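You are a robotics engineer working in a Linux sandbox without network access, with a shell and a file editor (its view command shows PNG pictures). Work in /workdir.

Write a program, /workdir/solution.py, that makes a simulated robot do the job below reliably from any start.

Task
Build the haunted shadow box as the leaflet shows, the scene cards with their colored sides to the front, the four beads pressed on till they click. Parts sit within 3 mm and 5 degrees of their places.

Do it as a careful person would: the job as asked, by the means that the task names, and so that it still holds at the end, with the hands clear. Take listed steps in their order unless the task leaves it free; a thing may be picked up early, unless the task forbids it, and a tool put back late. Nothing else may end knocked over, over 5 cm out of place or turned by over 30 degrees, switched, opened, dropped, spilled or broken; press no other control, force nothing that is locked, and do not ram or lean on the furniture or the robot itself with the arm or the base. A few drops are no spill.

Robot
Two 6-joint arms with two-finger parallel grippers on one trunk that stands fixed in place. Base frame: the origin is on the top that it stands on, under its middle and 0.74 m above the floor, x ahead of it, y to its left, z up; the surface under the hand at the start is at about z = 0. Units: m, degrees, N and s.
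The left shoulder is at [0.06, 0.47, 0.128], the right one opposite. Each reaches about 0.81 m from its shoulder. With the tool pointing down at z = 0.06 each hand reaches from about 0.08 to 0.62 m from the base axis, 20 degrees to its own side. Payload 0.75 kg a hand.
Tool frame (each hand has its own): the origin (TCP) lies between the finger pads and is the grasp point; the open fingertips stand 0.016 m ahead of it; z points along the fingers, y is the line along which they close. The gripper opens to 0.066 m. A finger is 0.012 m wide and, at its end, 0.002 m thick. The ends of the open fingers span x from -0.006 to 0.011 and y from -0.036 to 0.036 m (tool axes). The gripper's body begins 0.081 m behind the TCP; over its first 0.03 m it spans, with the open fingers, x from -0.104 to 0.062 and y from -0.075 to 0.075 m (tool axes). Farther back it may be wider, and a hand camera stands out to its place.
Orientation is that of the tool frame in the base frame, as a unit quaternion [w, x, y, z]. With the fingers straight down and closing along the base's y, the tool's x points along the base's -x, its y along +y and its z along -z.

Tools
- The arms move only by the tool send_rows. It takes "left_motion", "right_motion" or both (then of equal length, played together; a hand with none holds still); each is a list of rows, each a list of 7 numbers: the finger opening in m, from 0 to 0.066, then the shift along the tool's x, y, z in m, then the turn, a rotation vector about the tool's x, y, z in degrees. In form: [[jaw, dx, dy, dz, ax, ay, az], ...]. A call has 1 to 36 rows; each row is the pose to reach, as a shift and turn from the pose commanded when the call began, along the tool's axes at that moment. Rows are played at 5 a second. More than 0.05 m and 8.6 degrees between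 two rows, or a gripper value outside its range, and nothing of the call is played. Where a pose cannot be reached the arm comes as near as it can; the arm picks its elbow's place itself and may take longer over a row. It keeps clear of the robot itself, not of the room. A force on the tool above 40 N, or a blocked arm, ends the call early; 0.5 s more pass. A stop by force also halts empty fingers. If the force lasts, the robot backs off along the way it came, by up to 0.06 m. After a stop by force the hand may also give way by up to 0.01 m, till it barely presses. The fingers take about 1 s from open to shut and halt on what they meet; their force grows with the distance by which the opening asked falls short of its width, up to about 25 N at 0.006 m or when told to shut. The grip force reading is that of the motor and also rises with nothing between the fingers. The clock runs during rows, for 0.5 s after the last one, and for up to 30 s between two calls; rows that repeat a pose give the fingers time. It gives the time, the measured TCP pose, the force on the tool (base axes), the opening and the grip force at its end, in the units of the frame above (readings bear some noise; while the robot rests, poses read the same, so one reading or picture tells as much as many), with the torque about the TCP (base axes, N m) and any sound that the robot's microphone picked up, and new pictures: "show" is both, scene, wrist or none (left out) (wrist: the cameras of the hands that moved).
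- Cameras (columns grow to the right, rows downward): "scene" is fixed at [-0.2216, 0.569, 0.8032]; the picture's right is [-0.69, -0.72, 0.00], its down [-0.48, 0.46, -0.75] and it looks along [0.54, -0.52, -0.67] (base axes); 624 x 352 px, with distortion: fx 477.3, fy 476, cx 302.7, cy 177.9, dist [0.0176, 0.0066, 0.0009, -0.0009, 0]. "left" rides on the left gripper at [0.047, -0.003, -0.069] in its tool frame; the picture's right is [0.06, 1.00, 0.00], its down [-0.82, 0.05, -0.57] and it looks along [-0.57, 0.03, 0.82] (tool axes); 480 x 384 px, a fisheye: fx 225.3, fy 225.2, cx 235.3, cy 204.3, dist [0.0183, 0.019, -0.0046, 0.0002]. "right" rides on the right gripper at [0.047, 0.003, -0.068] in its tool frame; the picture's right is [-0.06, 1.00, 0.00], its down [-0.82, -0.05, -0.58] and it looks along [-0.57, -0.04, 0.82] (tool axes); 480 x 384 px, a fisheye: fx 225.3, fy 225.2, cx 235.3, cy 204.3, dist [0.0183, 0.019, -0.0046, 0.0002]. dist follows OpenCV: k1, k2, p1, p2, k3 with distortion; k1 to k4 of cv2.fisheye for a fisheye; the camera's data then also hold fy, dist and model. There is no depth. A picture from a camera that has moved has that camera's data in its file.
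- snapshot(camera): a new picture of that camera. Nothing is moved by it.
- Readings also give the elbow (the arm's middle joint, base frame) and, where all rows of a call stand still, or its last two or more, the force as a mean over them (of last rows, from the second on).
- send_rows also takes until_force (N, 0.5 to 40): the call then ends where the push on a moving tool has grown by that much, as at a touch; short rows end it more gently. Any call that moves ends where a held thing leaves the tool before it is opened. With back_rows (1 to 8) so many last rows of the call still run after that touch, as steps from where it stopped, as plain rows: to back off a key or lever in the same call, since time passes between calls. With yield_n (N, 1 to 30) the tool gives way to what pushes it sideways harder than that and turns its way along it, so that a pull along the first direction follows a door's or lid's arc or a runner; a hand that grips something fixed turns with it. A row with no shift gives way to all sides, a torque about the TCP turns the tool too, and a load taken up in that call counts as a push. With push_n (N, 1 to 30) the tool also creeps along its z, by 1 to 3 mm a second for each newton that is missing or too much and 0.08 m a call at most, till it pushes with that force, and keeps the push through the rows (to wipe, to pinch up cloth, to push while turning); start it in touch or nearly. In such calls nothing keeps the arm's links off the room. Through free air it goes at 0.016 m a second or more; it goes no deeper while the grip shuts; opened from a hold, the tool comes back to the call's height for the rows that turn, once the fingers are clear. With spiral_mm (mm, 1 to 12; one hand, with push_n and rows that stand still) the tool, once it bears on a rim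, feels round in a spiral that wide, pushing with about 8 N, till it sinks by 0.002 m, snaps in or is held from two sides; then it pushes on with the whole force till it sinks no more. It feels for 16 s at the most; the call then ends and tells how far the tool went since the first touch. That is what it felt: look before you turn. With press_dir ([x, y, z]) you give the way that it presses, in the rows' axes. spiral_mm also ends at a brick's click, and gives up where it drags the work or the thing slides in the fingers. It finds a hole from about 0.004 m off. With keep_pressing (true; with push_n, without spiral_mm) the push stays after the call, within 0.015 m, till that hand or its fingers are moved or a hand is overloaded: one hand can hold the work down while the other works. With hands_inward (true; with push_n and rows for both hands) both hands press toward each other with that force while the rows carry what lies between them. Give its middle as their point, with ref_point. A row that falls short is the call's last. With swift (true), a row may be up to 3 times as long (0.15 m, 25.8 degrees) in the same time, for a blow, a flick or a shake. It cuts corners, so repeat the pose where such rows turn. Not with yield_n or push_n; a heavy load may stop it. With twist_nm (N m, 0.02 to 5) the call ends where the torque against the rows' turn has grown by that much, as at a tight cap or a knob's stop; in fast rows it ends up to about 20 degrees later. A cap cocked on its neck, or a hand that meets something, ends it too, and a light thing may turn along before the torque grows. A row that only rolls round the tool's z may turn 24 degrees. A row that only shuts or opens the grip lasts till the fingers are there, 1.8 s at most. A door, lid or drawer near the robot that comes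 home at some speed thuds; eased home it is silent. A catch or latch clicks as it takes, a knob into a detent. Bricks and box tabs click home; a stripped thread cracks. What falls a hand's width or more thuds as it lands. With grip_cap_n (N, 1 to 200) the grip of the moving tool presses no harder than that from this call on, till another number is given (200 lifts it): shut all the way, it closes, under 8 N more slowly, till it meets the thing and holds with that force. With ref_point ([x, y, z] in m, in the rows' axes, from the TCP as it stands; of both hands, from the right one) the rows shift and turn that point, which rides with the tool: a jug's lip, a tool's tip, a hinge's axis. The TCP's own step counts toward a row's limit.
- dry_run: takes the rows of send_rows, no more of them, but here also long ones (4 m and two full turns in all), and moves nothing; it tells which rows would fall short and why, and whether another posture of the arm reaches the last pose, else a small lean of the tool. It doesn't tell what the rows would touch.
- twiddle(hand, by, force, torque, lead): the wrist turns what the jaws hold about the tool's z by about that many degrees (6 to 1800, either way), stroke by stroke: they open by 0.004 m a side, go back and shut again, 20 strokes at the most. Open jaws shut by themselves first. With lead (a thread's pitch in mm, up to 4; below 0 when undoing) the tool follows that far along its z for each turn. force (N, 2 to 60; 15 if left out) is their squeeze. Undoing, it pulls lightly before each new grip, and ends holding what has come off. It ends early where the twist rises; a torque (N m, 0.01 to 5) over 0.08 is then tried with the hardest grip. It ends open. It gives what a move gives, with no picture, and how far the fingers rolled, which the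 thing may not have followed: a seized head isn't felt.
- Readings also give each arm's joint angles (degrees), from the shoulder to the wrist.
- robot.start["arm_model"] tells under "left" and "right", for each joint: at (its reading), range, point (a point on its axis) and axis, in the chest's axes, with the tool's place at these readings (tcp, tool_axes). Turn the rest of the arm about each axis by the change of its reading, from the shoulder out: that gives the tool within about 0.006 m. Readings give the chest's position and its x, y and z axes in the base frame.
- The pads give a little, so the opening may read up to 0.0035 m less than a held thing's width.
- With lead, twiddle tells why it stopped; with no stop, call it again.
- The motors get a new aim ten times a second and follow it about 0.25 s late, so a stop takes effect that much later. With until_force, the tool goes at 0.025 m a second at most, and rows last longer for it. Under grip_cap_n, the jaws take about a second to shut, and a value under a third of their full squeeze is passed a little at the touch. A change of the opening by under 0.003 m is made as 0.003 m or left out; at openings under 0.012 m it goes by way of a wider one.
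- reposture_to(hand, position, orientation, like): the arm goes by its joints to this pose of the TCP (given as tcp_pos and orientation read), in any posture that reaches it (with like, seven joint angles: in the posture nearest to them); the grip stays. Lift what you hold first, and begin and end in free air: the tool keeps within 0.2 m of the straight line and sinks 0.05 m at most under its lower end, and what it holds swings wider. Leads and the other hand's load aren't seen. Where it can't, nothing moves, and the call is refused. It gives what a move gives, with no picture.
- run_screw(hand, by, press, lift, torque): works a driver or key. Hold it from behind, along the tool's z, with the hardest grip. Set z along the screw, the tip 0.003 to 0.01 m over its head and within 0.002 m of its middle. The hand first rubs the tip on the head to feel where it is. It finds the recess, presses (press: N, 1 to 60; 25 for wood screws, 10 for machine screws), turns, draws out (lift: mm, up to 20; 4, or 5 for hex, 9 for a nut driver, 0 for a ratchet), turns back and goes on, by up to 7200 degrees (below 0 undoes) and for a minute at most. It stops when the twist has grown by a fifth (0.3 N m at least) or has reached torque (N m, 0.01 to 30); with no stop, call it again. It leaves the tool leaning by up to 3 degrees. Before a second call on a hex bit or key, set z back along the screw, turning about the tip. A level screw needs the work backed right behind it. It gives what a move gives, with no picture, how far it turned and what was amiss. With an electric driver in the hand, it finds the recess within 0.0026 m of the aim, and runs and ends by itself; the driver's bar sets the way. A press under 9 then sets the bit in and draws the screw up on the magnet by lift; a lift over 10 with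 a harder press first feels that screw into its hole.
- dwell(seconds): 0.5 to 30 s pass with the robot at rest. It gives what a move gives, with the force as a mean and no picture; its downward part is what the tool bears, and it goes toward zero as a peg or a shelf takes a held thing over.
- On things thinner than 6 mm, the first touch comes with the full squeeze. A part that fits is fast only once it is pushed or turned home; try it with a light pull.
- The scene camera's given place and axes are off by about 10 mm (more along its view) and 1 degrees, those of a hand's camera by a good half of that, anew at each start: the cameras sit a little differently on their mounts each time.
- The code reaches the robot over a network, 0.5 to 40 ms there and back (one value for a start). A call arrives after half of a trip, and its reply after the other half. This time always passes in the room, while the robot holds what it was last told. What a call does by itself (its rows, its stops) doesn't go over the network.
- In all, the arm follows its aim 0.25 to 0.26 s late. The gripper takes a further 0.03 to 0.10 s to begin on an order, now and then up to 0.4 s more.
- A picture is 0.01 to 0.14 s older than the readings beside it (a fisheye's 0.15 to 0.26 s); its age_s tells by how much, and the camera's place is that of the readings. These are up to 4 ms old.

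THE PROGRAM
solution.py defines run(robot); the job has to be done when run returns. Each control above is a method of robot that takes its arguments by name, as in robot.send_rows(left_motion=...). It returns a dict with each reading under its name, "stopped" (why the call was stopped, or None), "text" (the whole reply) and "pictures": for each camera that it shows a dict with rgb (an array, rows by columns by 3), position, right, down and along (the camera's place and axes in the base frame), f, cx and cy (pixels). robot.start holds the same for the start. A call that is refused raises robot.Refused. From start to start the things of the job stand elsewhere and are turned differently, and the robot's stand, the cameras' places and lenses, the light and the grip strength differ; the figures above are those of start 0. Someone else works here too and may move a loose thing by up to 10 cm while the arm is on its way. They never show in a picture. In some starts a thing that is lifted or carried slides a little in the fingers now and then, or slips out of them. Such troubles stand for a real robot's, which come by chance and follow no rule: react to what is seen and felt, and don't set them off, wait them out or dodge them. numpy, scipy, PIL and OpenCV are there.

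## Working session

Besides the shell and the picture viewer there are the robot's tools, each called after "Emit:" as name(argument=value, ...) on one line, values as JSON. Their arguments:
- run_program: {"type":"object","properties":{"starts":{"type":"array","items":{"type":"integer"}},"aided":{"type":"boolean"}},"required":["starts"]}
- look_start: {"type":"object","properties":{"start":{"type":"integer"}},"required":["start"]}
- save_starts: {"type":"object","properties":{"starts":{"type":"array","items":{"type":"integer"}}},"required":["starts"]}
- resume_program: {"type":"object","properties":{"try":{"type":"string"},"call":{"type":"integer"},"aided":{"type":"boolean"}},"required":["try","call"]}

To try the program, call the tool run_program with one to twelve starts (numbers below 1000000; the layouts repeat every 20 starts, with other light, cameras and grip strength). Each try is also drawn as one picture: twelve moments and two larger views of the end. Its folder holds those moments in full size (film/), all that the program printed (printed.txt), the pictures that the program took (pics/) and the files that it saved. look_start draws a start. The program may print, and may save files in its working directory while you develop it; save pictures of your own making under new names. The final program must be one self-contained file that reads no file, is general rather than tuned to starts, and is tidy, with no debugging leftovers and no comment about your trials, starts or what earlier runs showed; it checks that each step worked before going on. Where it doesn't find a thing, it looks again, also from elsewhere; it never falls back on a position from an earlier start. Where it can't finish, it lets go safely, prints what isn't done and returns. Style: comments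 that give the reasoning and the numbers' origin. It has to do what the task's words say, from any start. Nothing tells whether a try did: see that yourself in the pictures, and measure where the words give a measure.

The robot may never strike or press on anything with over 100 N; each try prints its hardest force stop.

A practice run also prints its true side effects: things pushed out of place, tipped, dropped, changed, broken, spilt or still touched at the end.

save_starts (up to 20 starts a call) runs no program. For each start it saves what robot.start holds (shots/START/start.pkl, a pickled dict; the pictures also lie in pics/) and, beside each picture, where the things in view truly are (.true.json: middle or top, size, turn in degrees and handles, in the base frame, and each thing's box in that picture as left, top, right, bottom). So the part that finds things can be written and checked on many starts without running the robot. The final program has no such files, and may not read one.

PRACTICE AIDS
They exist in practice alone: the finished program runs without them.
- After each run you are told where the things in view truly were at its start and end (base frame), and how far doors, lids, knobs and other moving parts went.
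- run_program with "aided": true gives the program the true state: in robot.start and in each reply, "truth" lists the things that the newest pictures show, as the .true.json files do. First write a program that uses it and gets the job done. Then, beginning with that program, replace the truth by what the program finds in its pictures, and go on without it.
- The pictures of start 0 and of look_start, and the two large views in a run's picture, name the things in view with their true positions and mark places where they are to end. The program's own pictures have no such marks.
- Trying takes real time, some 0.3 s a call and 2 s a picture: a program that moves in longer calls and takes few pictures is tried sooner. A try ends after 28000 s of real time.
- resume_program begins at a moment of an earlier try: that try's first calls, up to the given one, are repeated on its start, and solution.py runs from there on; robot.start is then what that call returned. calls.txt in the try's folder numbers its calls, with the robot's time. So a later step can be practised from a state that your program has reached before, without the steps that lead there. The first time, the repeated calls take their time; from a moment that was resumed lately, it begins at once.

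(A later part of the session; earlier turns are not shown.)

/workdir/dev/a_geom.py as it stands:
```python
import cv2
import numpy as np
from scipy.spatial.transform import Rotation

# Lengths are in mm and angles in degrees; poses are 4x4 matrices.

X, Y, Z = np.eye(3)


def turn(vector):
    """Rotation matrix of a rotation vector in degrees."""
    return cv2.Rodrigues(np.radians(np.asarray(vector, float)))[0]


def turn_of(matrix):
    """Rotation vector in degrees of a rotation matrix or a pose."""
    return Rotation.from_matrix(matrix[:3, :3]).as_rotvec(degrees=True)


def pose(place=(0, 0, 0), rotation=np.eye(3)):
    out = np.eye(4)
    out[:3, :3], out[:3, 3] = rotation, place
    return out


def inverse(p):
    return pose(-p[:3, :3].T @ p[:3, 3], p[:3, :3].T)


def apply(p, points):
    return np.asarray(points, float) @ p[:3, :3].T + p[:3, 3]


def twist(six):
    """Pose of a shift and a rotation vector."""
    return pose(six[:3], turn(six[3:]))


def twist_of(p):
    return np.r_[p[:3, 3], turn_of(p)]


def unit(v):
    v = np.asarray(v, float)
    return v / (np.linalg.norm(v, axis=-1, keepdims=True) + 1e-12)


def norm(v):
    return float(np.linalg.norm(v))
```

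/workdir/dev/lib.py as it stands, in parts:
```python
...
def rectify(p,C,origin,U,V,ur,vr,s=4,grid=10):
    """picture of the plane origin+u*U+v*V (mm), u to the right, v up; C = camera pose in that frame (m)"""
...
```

```bash
cd /workdir/dev; cat harness.py devv.py ../solution.py; grep -n "^def " lib.py
```

```text
"""practice only: logs calls, pictures and fits"""
import sys,pickle,time,os,copy
import numpy as np,cv2
import d_vision,e_arm,f_world,devv
from a_geom import *
np.set_printoptions(precision=2,suppress=True,linewidth=220)
class H: pass
h=H();h.n=0;h.pic=0;h.log=[];h.moves=[];h.truth=None;h.time=0;h.draw=True
class Robot:
    def __init__(s,r): s._r=r;s.start=r.start;s.Refused=r.Refused
    def __getattr__(s,k):
        f=getattr(s._r,k)
        def g(**kw):
            o=f(**kw);h.n+=1;h.time=o.get('time',h.time)
            if o.get('truth'): h.truth=o['truth']
            if o.get('stopped') or 'short' in o['text'] or 'sound' in o['text']: print(f'  [{h.n}] {k}:',o.get('stopped'),'|',' '.join(l for l in o['text'].split('\n') if not l.startswith(('left_','right_','chest','time')))[:500],o.get('sound',''))
            if k=='snapshot':
                p=dict(o['pictures'][kw['camera']]);p['hand']=kw['camera'];p['truth']=o.get('truth');p['call']=h.n;o['pictures'][kw['camera']]=p;h.log.append(p);p['i']=len(h.log)-1
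            return o
        return g
def start(robot,n0=0):
    sys.stdout=open('dbg.txt','w',buffering=1);os.makedirs('fit',exist_ok=True);h.n=n0
    return Robot(robot)
_view=e_arm.Arm.view
def view(s,picture=None):
    v=_view(s,picture)
    if picture is None:
        p=h.log[-1];p['q']=s.q.copy();p['opening']=s.opening;v.p=p
    return v
e_arm.Arm.view=view
_follow=e_arm.Arm.follow
def follow(s,path,rest=1,free=True):
    q0=s.q.copy();c0=s.command.copy();r=_follow(s,path,rest,free)
    prev=path[-2] if len(path)>1 else q0
    h.moves.append(dict(n=h.n,hand=s.name,q0=q0,goal=path[-1],way=np.clip((path[-1]-prev)/.02,-1,1),cmd=e_arm.joints(s.shoulder,s.command),c0=c0,c1=s.command.copy(),q=s.q.copy(),free=free,rows=len(path),force=s.reply[s.name+'_ft_force'],held=s.held.name if s.held else None))
    e=s.true_pose(s.q)[:3,3]-s.true_pose(path[-1])[:3,3]
    print(f'  [{h.n}] t={h.time} {s.name} rows {len(path)} at',s.here()[:3,3].round(1),'err',e,'rot',round(norm(turn_of(inverse(s.true_pose(s.q))@s.true_pose(path[-1]))),2),'F',np.array(s.reply[s.name+'_ft_force']),'jaw',round(s.opening,1),'' if free else 'contact')
    return r
e_arm.Arm.follow=follow
_commit=f_world.World.commit
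def commit(w,fit):
    d=fit.drift().reshape(-1,6);_commit(w,fit)
    print(f'  [{h.n}] fit pics',[v.p['i'] for v in fit.views],' '.join(f'{n.name}:{fit.support(n)[0]:.2f}/{fit.support(n)[1]}' for n in fit.targets if fit.support(n)[1]))
    for n,x in zip(fit.free,d):
        if np.abs(x).max()>.25: print('      ',n.name,x,'+-',fit.doubt(n))
    for v in fit.views: note(w,v,fit)
f_world.World.commit=commit
def note(w,v,fit=None):
    v.p['cam']=v.camera.world();v.p['poses']=[(n.name,n.world()) for n in w.scene];v.p['mount']=v.camera.local.copy()
    if fit is not None and h.draw: cv2.imwrite(f'fit/{v.p["i"]:03d}_{v.p["hand"]}.jpg',devv.draw(fit,v)[::-1,::-1,::-1],[1,88])
def finish():
    pickle.dump(h.log,open('log.pkl','wb'));pickle.dump(h.moves,open('moves.pkl','wb'));print('calls',h.n,'pics',len(h.log),'time',h.time,'cpu',time.process_time())
import pickle,time
from d_vision import *
import lib
np.set_printoptions(precision=2,suppress=True,linewidth=170)
def mm(M): M=M.copy();M[:3,3]*=1000;return M
def draw(fit,view,s=2,extra=()):
    im=cv2.resize(np.clip(view.rgb*200,0,255).astype(np.uint8),None,fx=s,fy=s,interpolation=cv2.INTER_CUBIC)
    m=cv2.resize(view.open,None,fx=s,fy=s)<0.5;im[m,2]=np.clip(im[m,2]+40.,0,255)
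    for o in fit.outlines:
        if o.view is not view: continue
        _,px,n=o.place();g=o.good() if hasattr(o,'miss') else np.ones(len(px),bool)
        for p,k in zip(px,g): cv2.circle(im,tuple(np.round(((p+.5)*s-.5)*16).astype(int)),int(8*s**.7),(0,255,0) if k else (255,0,0),-1,cv2.LINE_AA,4)
    return im
def ba(fits,build,g,names,free_extra=None,iters=4,verbose=True):
    """adjust geometry g[names]; build(g) must (re)assign shapes of nodes"""
    for it in range(iters):
        build(g);n=len(names);H=np.eye(n)/3**2;b=np.zeros(n);tot=[]
        for f in fits: f.run((2,1.5) if it else (3,2,1.5))
        D=[[] for f in fits];base=[[o.residual()[1].copy() for o in f.outlines] for f in fits]
        for k in names:
            g2=dict(g);g2[k]+=1e-4;build(g2)
            for f,d,b0 in zip(fits,D,base): d.append(np.concatenate([(m0-o.residual()[1])/1e-4 for o,m0 in zip(f.outlines,b0)]))
        build(g)
        for f,d in zip(fits,D):
            J,r=map(np.concatenate,zip(*[f.rows(o) for o in f.outlines]));w=np.concatenate([o.merit for o in f.outlines])/(1+(r/.4)**2)/.49
            G=np.array(d).T;A=np.linalg.inv(J.T@(J*w[:,None])+f.stiffness);B=G.T@(J*w[:,None])
            H+=G.T@(G*w[:,None])-B@A@B.T;b+=G.T@(r*w)-B@A@(J.T@(r*w)-f.stiffness@f.drift());tot.append(r[w>.2])
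        C=np.linalg.inv(H);x=C@b
        for k,v in zip(names,x): g[k]+=v*(1.4 if it<iters-1 else 1)
    build(g)
    if verbose: print('rms',np.concatenate(tot).std().round(3),' '.join(f'{k}={g[k]:.2f}±{s:.2f}' for k,s in zip(names,np.sqrt(np.diag(C)))))
    return g
FINGER=np.array([(8.25,0,16.7),(-1.55,0,16.7),(8.25,2,16.7),(-1.55,2,16.7),(-27.7,7.2,-55),(21.5,31.1,-50),(-27.7,33,-55),(28,9,-55),(28,34,-57),(19,4.5,-35)])
def mkview(p,mount=None):
    """view with free camera node; fingers masked"""
    h=p['hand'];r=p['read'];tool=Node('tool',mm(lib.meas(r,h)));m0=inverse(tool.local)@mm(lib.camT(p))
    cam=Node('cam',m0 if mount is None else mount,tool);v=View(p,cam);v.tool=tool;v.p=p;v.q=lib.qest(r,h);v.read=tool.local.copy()
    return v
def finger_shape(s):
    sh=Shape();m=np.array([1,s,1])
    A,B,C,D,E=[np.array(v)*m for v in ((8.25,0,16.69),(-1.55,0,16.69),(-27.65,7.21,-55),(21.51,31.14,-50),(8.25,1.94,16.69))]
    sh.edge(A,B,-s*Y,Z,'black',2.2)
    sh.edge(B,B+.85*(C-B),-s*Y,-X+.3*Z,'black',4.2)
    sh.edge(E,E+.7*(D-E),X+.3*Z,s*Y-.3*X,'black',3.3)
    sh.mark([3],[s*2],[10,0,-10],X-s*Y,'black')
    return sh.done()
FS={s:finger_shape(s) for s in (-1,1)}
def fit_mount(pics):
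    v=mkview(pics[0]);m0=v.camera.local.copy();cam=Node('cam',m0.copy())
    class MF(Fit):
        def look(s): s.outlines=[Outline(v,n,[]) for v,ns in s.pairs for n in ns]
    m=MF([],[],{cam:[6,6,6,.5,.5,.5]},[])
    m.pairs=[(View(p,cam),[Node('f',pose([0,s*p['read'][p['hand']+'_opening']*500,0]),None,FS[s]) for s in (-1,1)]) for p in pics]
    cam.local=candidates([m.pairs[0][0]],m.pairs[0][1],cam,[4,4,4,.5,.5,.5],[])[0]
    m.run();return cam.local
def mask(v,margin=2):
    o=v.p['read'][v.p['hand']+'_opening']*500
    for s in (-1,1): v.cover(apply(v.tool.world(),(FINGER+[0,o,0])*[1,s,1]),margin)
    return v
def truth(p,name,k=0):
    t=[t for t in p['truth'] if name in t['name']][k];return pose([t['centre'][0]*1000,t['centre'][1]*1000,0],turn(Z*(t['yaw']+90)))
def locate(v,targets,scene,spread=(12,12,12,3,3,3),keep=3,extra={}):
    """move the tool node of the view"""
    f=Fit([v],targets,{v.tool:spread,**extra},scene);best=None;s0=f.state()
    for c in candidates([v],targets,v.tool,spread,scene,keep=keep):
        f.restore(s0);v.tool.local=c;f.run();sc=f.support()[1]
        if best is None or sc>best[0]:best=(sc,f.state())
    f.restore(best[1]);f.run((2,1.5));return f
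import sys; sys.path.insert(0,'/workdir/dev')
import harness,traceback
from f_world import *
def aim(arm,p,yaw=0,tilt=0):
    d=unit(np.r_[np.array(p[:2])-arm.shoulder[:2],0])
    return pose(p,turn(np.cross(d,Z)*tilt)@turn(yaw*Z)@DOWN)
def gaze(arm,eye,target,up=Z):
    """camera at eye, its axis through target, fingers above the target"""
    a=unit(np.array(target,float)-eye);r=unit(np.cross(up,a));C=pose(eye,np.array([r,np.cross(a,r),a]).T)
    return C@inverse(arm.camera.local)
def run(robot):
    robot=harness.start(robot)
    try: job(robot)
    except Exception: traceback.print_exc(file=sys.stdout)
    harness.finish()
def job(robot):
    w=World(robot);L,R=w.arms
    for a in w.arms: a.anchor_command();a.find_camera()
    L.move(L.leaning(pose(L.here()[:3,3]*[1,1,0]+250*Z,DOWN)))
    def look(a,p,y,t,*bs):
        a.move(a.leaning(aim(a,p,y,t)));v=w.views(a)[0]
        for b in bs: print('locate',b.name,w.locate(v,b))
    look(L,(340,230,270),0,10,w.rack)
    look(R,(330,-300,260),0,5,w.tray)
    look(R,(330,-300,160),60,0,w.tray)
    look(R,(320,-120,220),70,10,w.base)
    look(R,(250,-200,180),-40,0,w.base,w.tray)
    R.move(aim(R,(200,-330,250)))
    look(L,(320,200,220),-80,0,w.rack)
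    look(L,(320,30,230),-40,20,w.base)
    look(L,(250,120,200),-120,0,w.base,w.rack)
    for a in w.arms: print(a.flaws,a.lag)
    for b in w.boards: print(b.name,twist_of(b.local))
    # the right hand seen by the left
    c=np.array([230,-60,300.])
    L.move(gaze(L,c+[-20,230,30],c+[0,0,20]))
    R.move(pose(c,DOWN))
    def both():
        v=w.views(L)[0];harness.note(w,v)
    for yaw in (-90,-45,0,45,90,135,180):
        R.move(pose(c,turn(yaw*Z)@DOWN));both()
    for yaw in (0,90):
        R.move(pose(c+30*Z,turn(60*X)@turn(yaw*Z)@DOWN));both()
    R.move(aim(R,(250,-250,250)));L.move(aim(L,(300,250,250)))
    # lift parts and show them
    def show(a,o,part,grip,jaw,rise,eyes):
        g=part.world()@grip
        a.move(pose(70*Z)@g,jaw=OPEN);v=w.views(a);print(w.locate(v[0],part.parent));w.look(v,w.on(part.parent),{part:[1,1,.2,.3,1,.5]})
        g=part.world()@grip
        a.move(pose(35*Z)@g,jaw=jaw);a.settle(pose(35*Z)@g);a.move(g,step=10);a.settle(g)
        a.set_jaw(0);print('grip',part.name,a.opening,a.reply[a.name+'_gripper_force'])
        g=a.here();board=part.parent;part.hang(a.tool);a.held=part
        a.move(pose(25*Z)@g,step=8,free=False)
        harness.note(w,w.views(a)[0])
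        a.move(pose(np.r_[c[:2]*0,rise])@g)
        a.move(a.leaning(pose(eyes,a.here()[:3,:3])))
        p=part.world()[:3,3]
        for e in ((-60,100,25),(-110,20,0),(-70,80,-45)):
            try:
                o.move(gaze(o,p+np.array(e)*[1,o.side,1],p+5*Z))
            except Unreachable as x: print(x);continue
            for v in w.views(o): harness.note(w,v)
        harness.note(w,w.views(a)[0])
        o.move(aim(o,(200,250*o.side,280)))
        a.move(pose(rise*Z)@g,pose(16*Z)@g);a.settle(pose(16*Z)@g,within=.4);a.move(g,step=4,free=False)
        a.set_jaw(jaw);part.hang(board);a.held=None
        a.move(pose(40*Z)@g,step=10);a.move(pose(rise*Z)@g)
    R90=turn(90*Z)@DOWN
    R.move(aim(R,(200,-250,280)))
    show(L,R,w.walls[0],pose((0,0,107),DOWN),30,160,(220,110,290))
    show(L,R,w.cards[3],pose((0,0,111),turn(-90*Z)@DOWN),16,160,(220,110,290))
    L.move(aim(L,(200,250,280)))
    show(R,L,w.figures[2],pose((0,0,30),R90),16,200,(230,-40,240))
    show(R,L,w.beads[1],pose((0,0,21),DOWN),30,200,(230,-40,240))
    show(R,L,w.candles[0],pose((0,0,28),DOWN),52,200,(230,-40,240))
4:def quat(q): return Rot.from_quat([q[1],q[2],q[3],q[0]]).as_matrix()
5:def rx(a): return Rot.from_euler('x',a,degrees=True).as_matrix()
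6:def ry(a): return Rot.from_euler('y',a,degrees=True).as_matrix()
7:def rz(a): return Rot.from_euler('z',a,degrees=True).as_matrix()
8:def rv(R): return Rot.from_matrix(R).as_rotvec(degrees=True)
9:def T(R=np.eye(3),p=(0,0,0)):
11:def inv(M):
13:def ap(M,P): return np.asarray(P,float)@M[:3,:3].T+M[:3,3]
14:def camT(p):
17:def proj(p,P):
25:def unproj(p,uv):
36:def onplane(p,uv,z,C=None):
65:def sheet(ims,cols,path,scale=1,rot=True):
75:def chain(h,q):
79:def fk(h,q): return chain(h,q)[0]
80:def jac(h,q):
82:def ik(h,M):
90:def meas(o,h): return T(quat(o[h+'_orientation']),o[h+'_tcp_pos'])
91:def qread(o,h):
94:def qest(o,h):
98:def plot(series,path,cols=3,size=(560,300)):
108:def aim(h,p,yaw=0,tilt=0):
112:def reach(h,p,R): return np.linalg.norm(np.array(p)-TOOL*R[:,2]-SH[h])
136:def rectify(p,C,origin,U,V,ur,vr,s=4,grid=10):
151:def truthT(p,name,k=0):
153:def pnp(p,uv,P,C0):
```

View /workdir/start0/pics/000_scene.png

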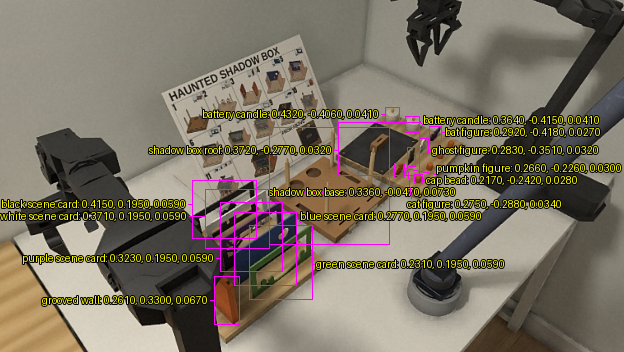

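```bash
cd /workdir/dev; sed -n 60,72p lib.py; sed -n 130,156p lib.py; cat > t_sheet.py <<'E'
import sys,pickle,lib,numpy as np,cv2
L=pickle.load(open(sys.argv[1]+'/log.pkl','rb'));idx=eval(sys.argv[2]);cols=int(sys.argv[3]);sc=float(sys.argv[4]) if len(sys.argv)>4 else 1
ims=[]
for i in idx:
    im=np.ascontiguousarray(L[i]['rgb'][::-1,::-1]);im=cv2.resize(im,None,fx=sc,fy=sc,interpolation=cv2.INTER_CUBIC);cv2.putText(im,f"{i} {L[i]['hand']}",(5,20),0,.6,(255,255,0),2);ims.append(im)
while len(ims)%cols: ims.append(ims[0]*0)
cv2.imwrite('/workdir/v/a.png',np.vstack([np.hstack(ims[i:i+cols]) for i in range(0,len(ims),cols)])[:,:,::-1]);print(len(L))
E
python3 t_sheet.py ../runs/010_start0 "range(8,20)" 4
```

```text
        cam=np.array(cam,float);a=np.array(target,float)-cam;a/=np.linalg.norm(a)
        f=rz(yaw)@[1,0,0]+np.array([0,0,0.7]);r=np.cross(f,a);r/=np.linalg.norm(r);d=np.cross(a,r)
        Rc=np.array([[0,1,0],[-.82,0,-.57],[-.57,0,.82]]).T;Rc/=np.linalg.norm(Rc,axis=0)
        R=np.array([r,d,a]).T@Rc.T
        return s.go(cam-R@[0.047,0,-0.069],R,**kw)
def sheet(ims,cols,path,scale=1,rot=True):
    ims=[cv2.resize(np.ascontiguousarray(m[::-1,::-1] if rot else m),None,fx=scale,fy=scale,interpolation=cv2.INTER_CUBIC) for m in ims]
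    h=max(m.shape[0] for m in ims);w=max(m.shape[1] for m in ims);rows=-(-len(ims)//cols)
    W=np.zeros((rows*h,cols*w,3),np.uint8)
    for i,m in enumerate(ims):W[i//cols*h:i//cols*h+m.shape[0],i%cols*w:i%cols*w+m.shape[1]]=m
    cv2.imwrite(path,W[:,:,::-1])

# ---- kinematics: q = waist, shoulder, elbow, forearm roll, wrist pitch, tool roll (degrees), signs as for the right arm
        Ms=Ms[1:]
        while len(Ms)>18: s.play(Ms[:18]);Ms=Ms[18:]
        return s.play(Ms+[Ms[-1]]*hold,**kw)
    def go(s,p,R,**kw):
        q=ik(s.h,T(R,p));assert q is not None and abs(q[5])<172 and q[4]<124,q
        return s.goq(q,**kw)
def rectify(p,C,origin,U,V,ur,vr,s=4,grid=10):
    """picture of the plane origin+u*U+v*V (mm), u to the right, v up; C = camera pose in that frame (m)"""
    u,v=np.meshgrid(np.arange(ur[0],ur[1],1/s),np.arange(vr[1],vr[0],-1/s))
    P=(np.array(origin)+u[...,None]*np.array(U)+v[...,None]*np.array(V)).reshape(-1,3)/1000
    q=proj(p,ap(inv(C),P)).reshape(*u.shape,2).astype(np.float32)
    im=cv2.remap(p['rgb'],q[...,0],q[...,1],cv2.INTER_CUBIC)
    for a in range(-400,400,grid):
        x=int((a-ur[0])*s);y=int((vr[1]-a)*s)
        if 0<=x<im.shape[1]:
            for b in range(-400,400,grid):
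                yy=int((vr[1]-b)*s)
                if 0<=yy<im.shape[0]:cv2.circle(im,(x,yy),1,(0,255,255),-1)
            if a%(2*grid)==0:cv2.putText(im,str(a),(x-10,12),0,.4,(255,255,0))
        if 0<=y<im.shape[0] and a%(2*grid)==0:cv2.putText(im,str(a),(0,y+4),0,.4,(255,255,0))
    return im
def truthT(p,name,k=0):
    t=[t for t in p['truth'] if name in t['name']][k];return T(rz(t['yaw']+90),[*t['centre'][:2],0])
def pnp(p,uv,P,C0):
    from scipy.optimize import least_squares
    def f(x): return (proj(p,ap(inv(C0@T(Rot.from_rotvec(x[3:]).as_matrix(),x[:3])),P))-uv).ravel()
    x=least_squares(f,np.zeros(6)).x;print('pnp',np.abs(f(x)).max(),x[:3]*1000,np.degrees(x[3:]));return C0@T(Rot.from_rotvec(x[3:]).as_matrix(),x[:3])
51
```

View /workdir/v/a.png

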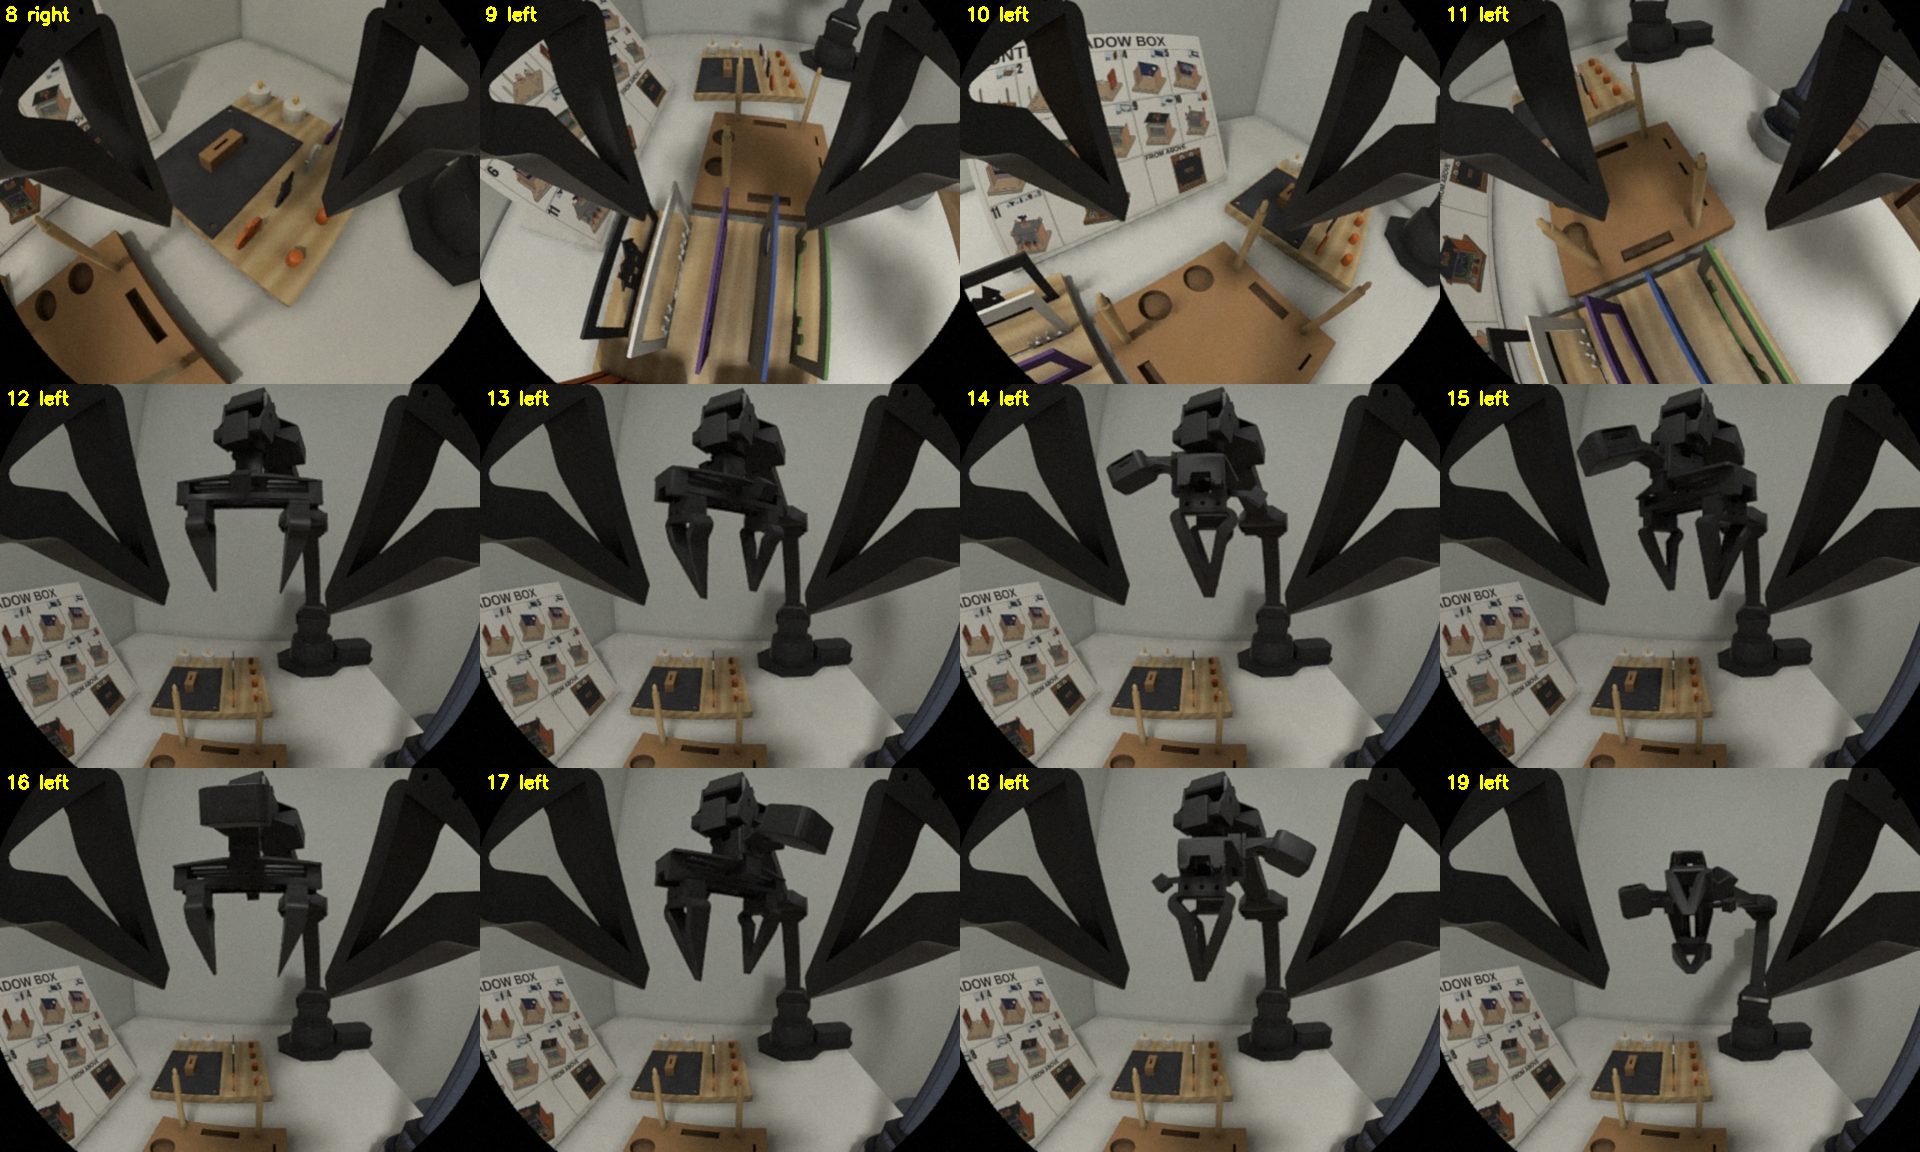

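```bash
cd /workdir/dev; cat > t_hull.py <<'E'
import pickle,lib,cv2
from f_world import *
L=pickle.load(open('../runs/010_start0/log.pkl','rb'))
def rect(i,U,off=(0,0,0),which=1):
    p=L[i];T=[m for n,m in p['poses'] if n=='palm'][which];C=inverse(T)@p['cam'];C[:3,3]/=1000
    print(i,C[:3,3]*1000)
    q=dict(p);q['rgb']=np.clip((p['rgb']/255.)**.7*300,0,255).astype(np.uint8)
    return lib.rectify(q,C,off,U,-Z*-1,(-130,130),(-240,30),s=3.0)
ims=[rect(14,X),rect(18,X),rect(12,Y),rect(16,Y)]
cv2.imwrite('/workdir/v/a.png',np.vstack([np.hstack(ims[:2]),np.hstack(ims[2:])])[:,:,::-1])
E
python3 t_hull.py
```

```text
14 [ 17.52655716 229.29514508 -28.79051667]
18 [ -19.63795144 -228.6696348   -28.48319786]
12 [228.43828725 -18.09923486 -26.80235589]
16 [-228.35741714   19.48482749  -28.20237013]
```

View /workdir/v/a.png

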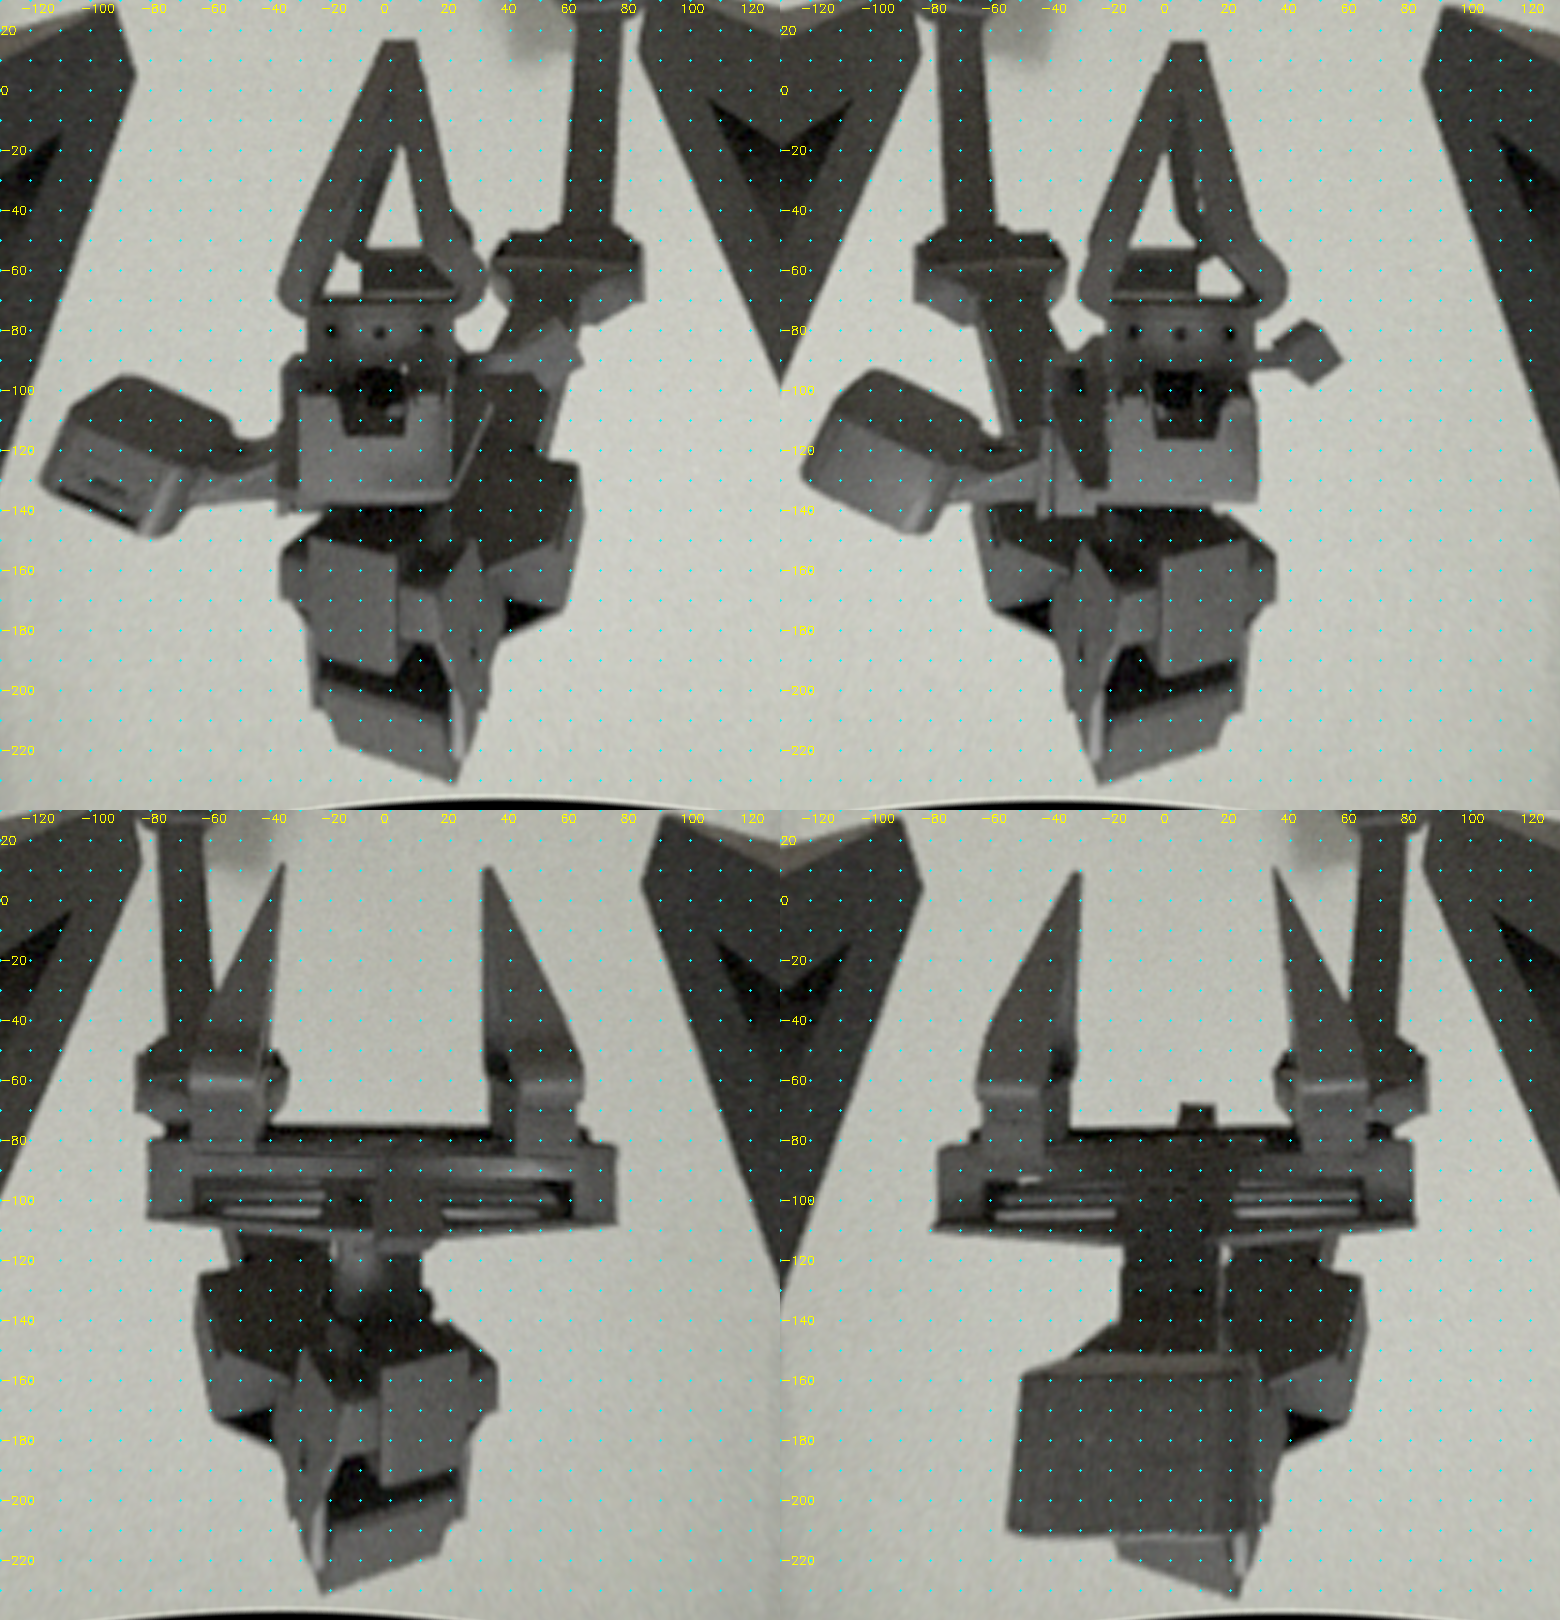

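```bash
cd /workdir/dev; python3 t_sheet.py ../runs/010_start0 "range(21,41)" 5 0.8
```

```text
51
```

View /workdir/v/a.png

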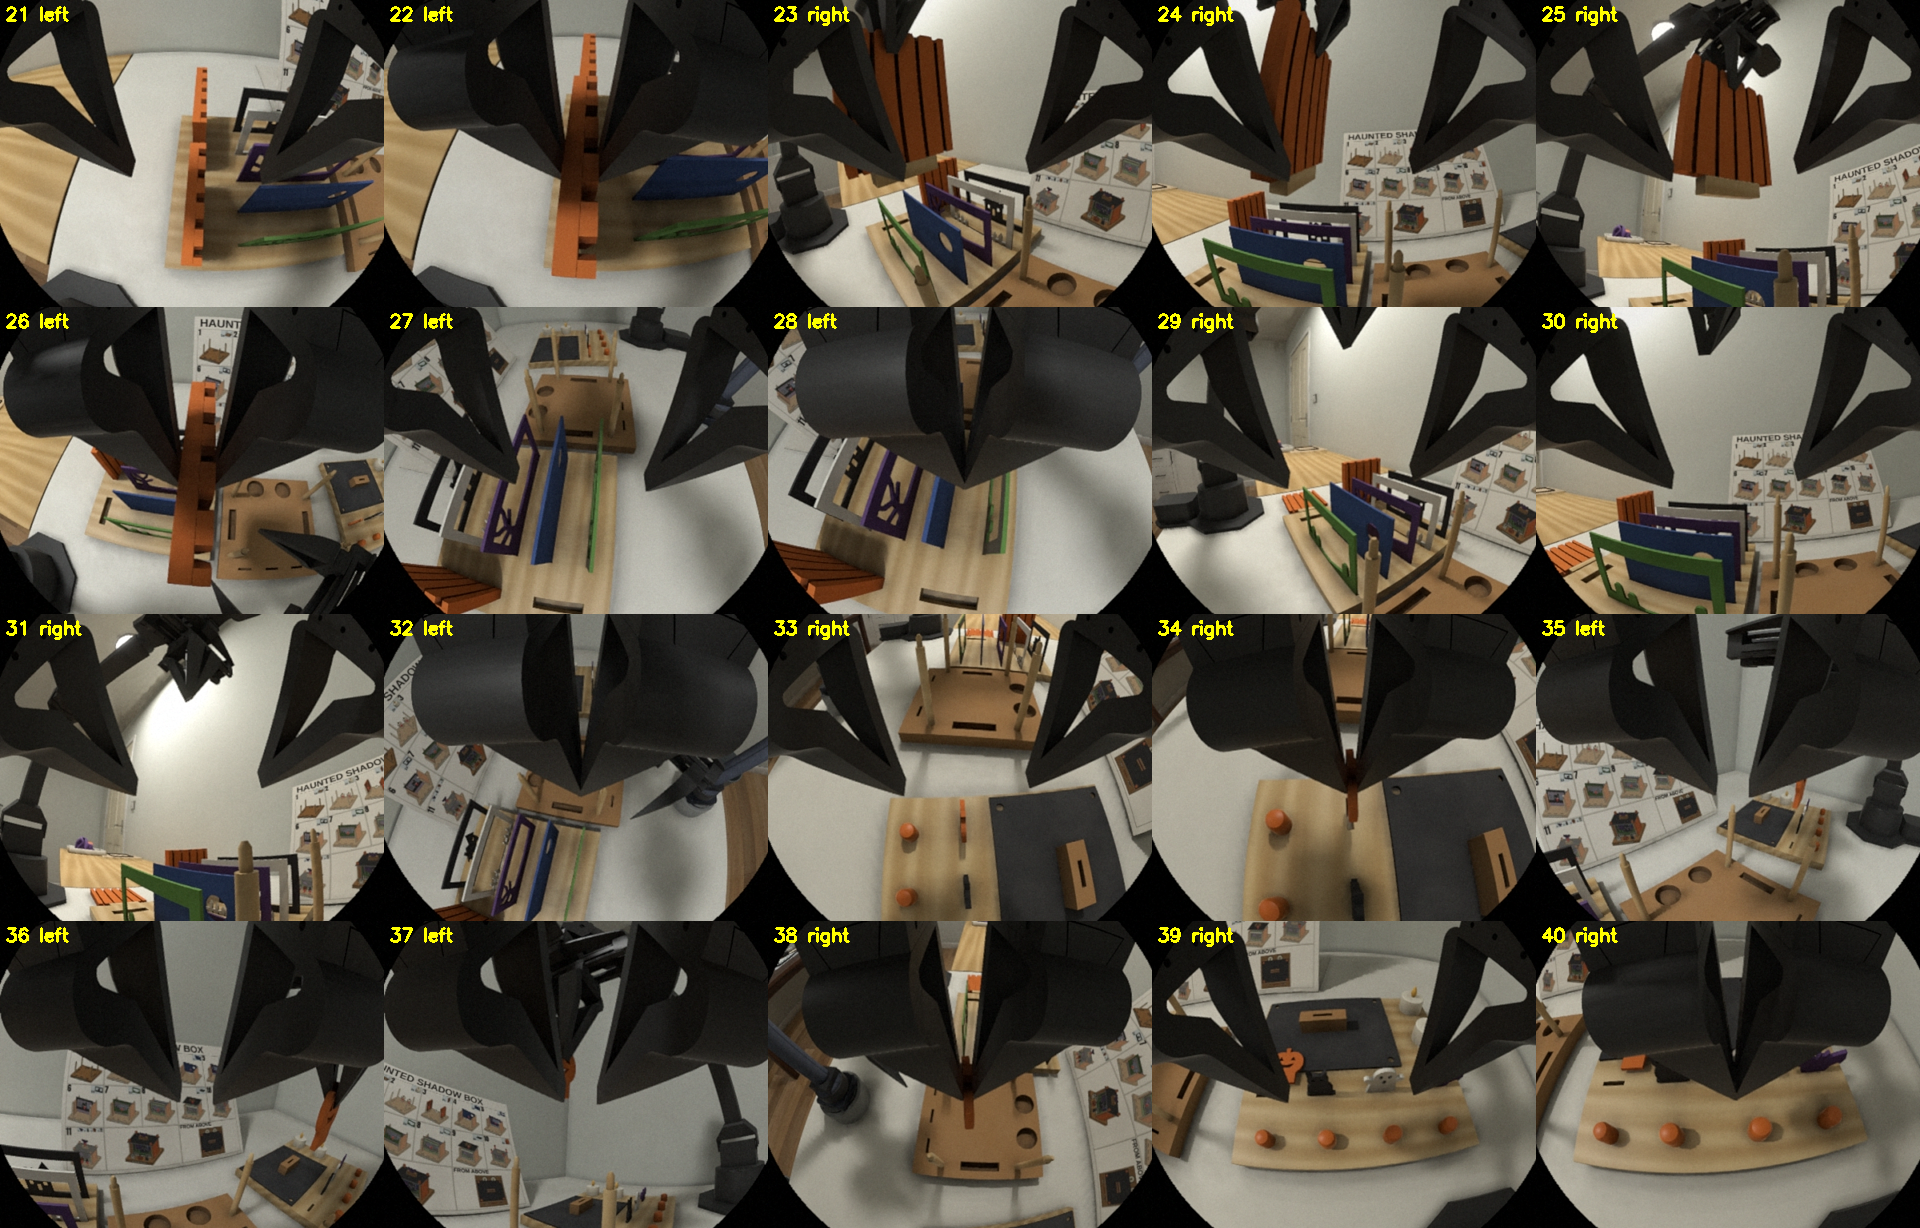

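```bash
cd /workdir/dev; cat > t_zoom.py <<'E'
import sys,pickle,numpy as np,cv2
L=pickle.load(open(sys.argv[1]+'/log.pkl','rb'));items=eval(sys.argv[2]);cols=int(sys.argv[3])
ims=[]
for i,x,y,r in items:
    im=np.ascontiguousarray(L[i]['rgb'][::-1,::-1]);s=300/r
    im=cv2.warpAffine(im,np.array([[s,0,300-s*x],[0,s,300-s*y]]),(600,600),flags=cv2.INTER_CUBIC);im=np.clip((im/255.)**.8*290,0,255).astype(np.uint8);cv2.putText(im,f"{i} {L[i]['hand']}",(5,20),0,.6,(255,255,0),2);ims.append(im)
while len(ims)%cols: ims.append(ims[0]*0)
cv2.imwrite('/workdir/v/a.png',np.vstack([np.hstack(ims[i:i+cols]) for i in range(0,len(ims),cols)])[:,:,::-1])
E
python3 t_zoom.py ../runs/010_start0 "[(23,175,205,55),(24,175,220,45),(25,240,225,60),(31,340,310,70),(36,405,250,45),(39,230,185,75)]" 3
```

```text
(no output)
```

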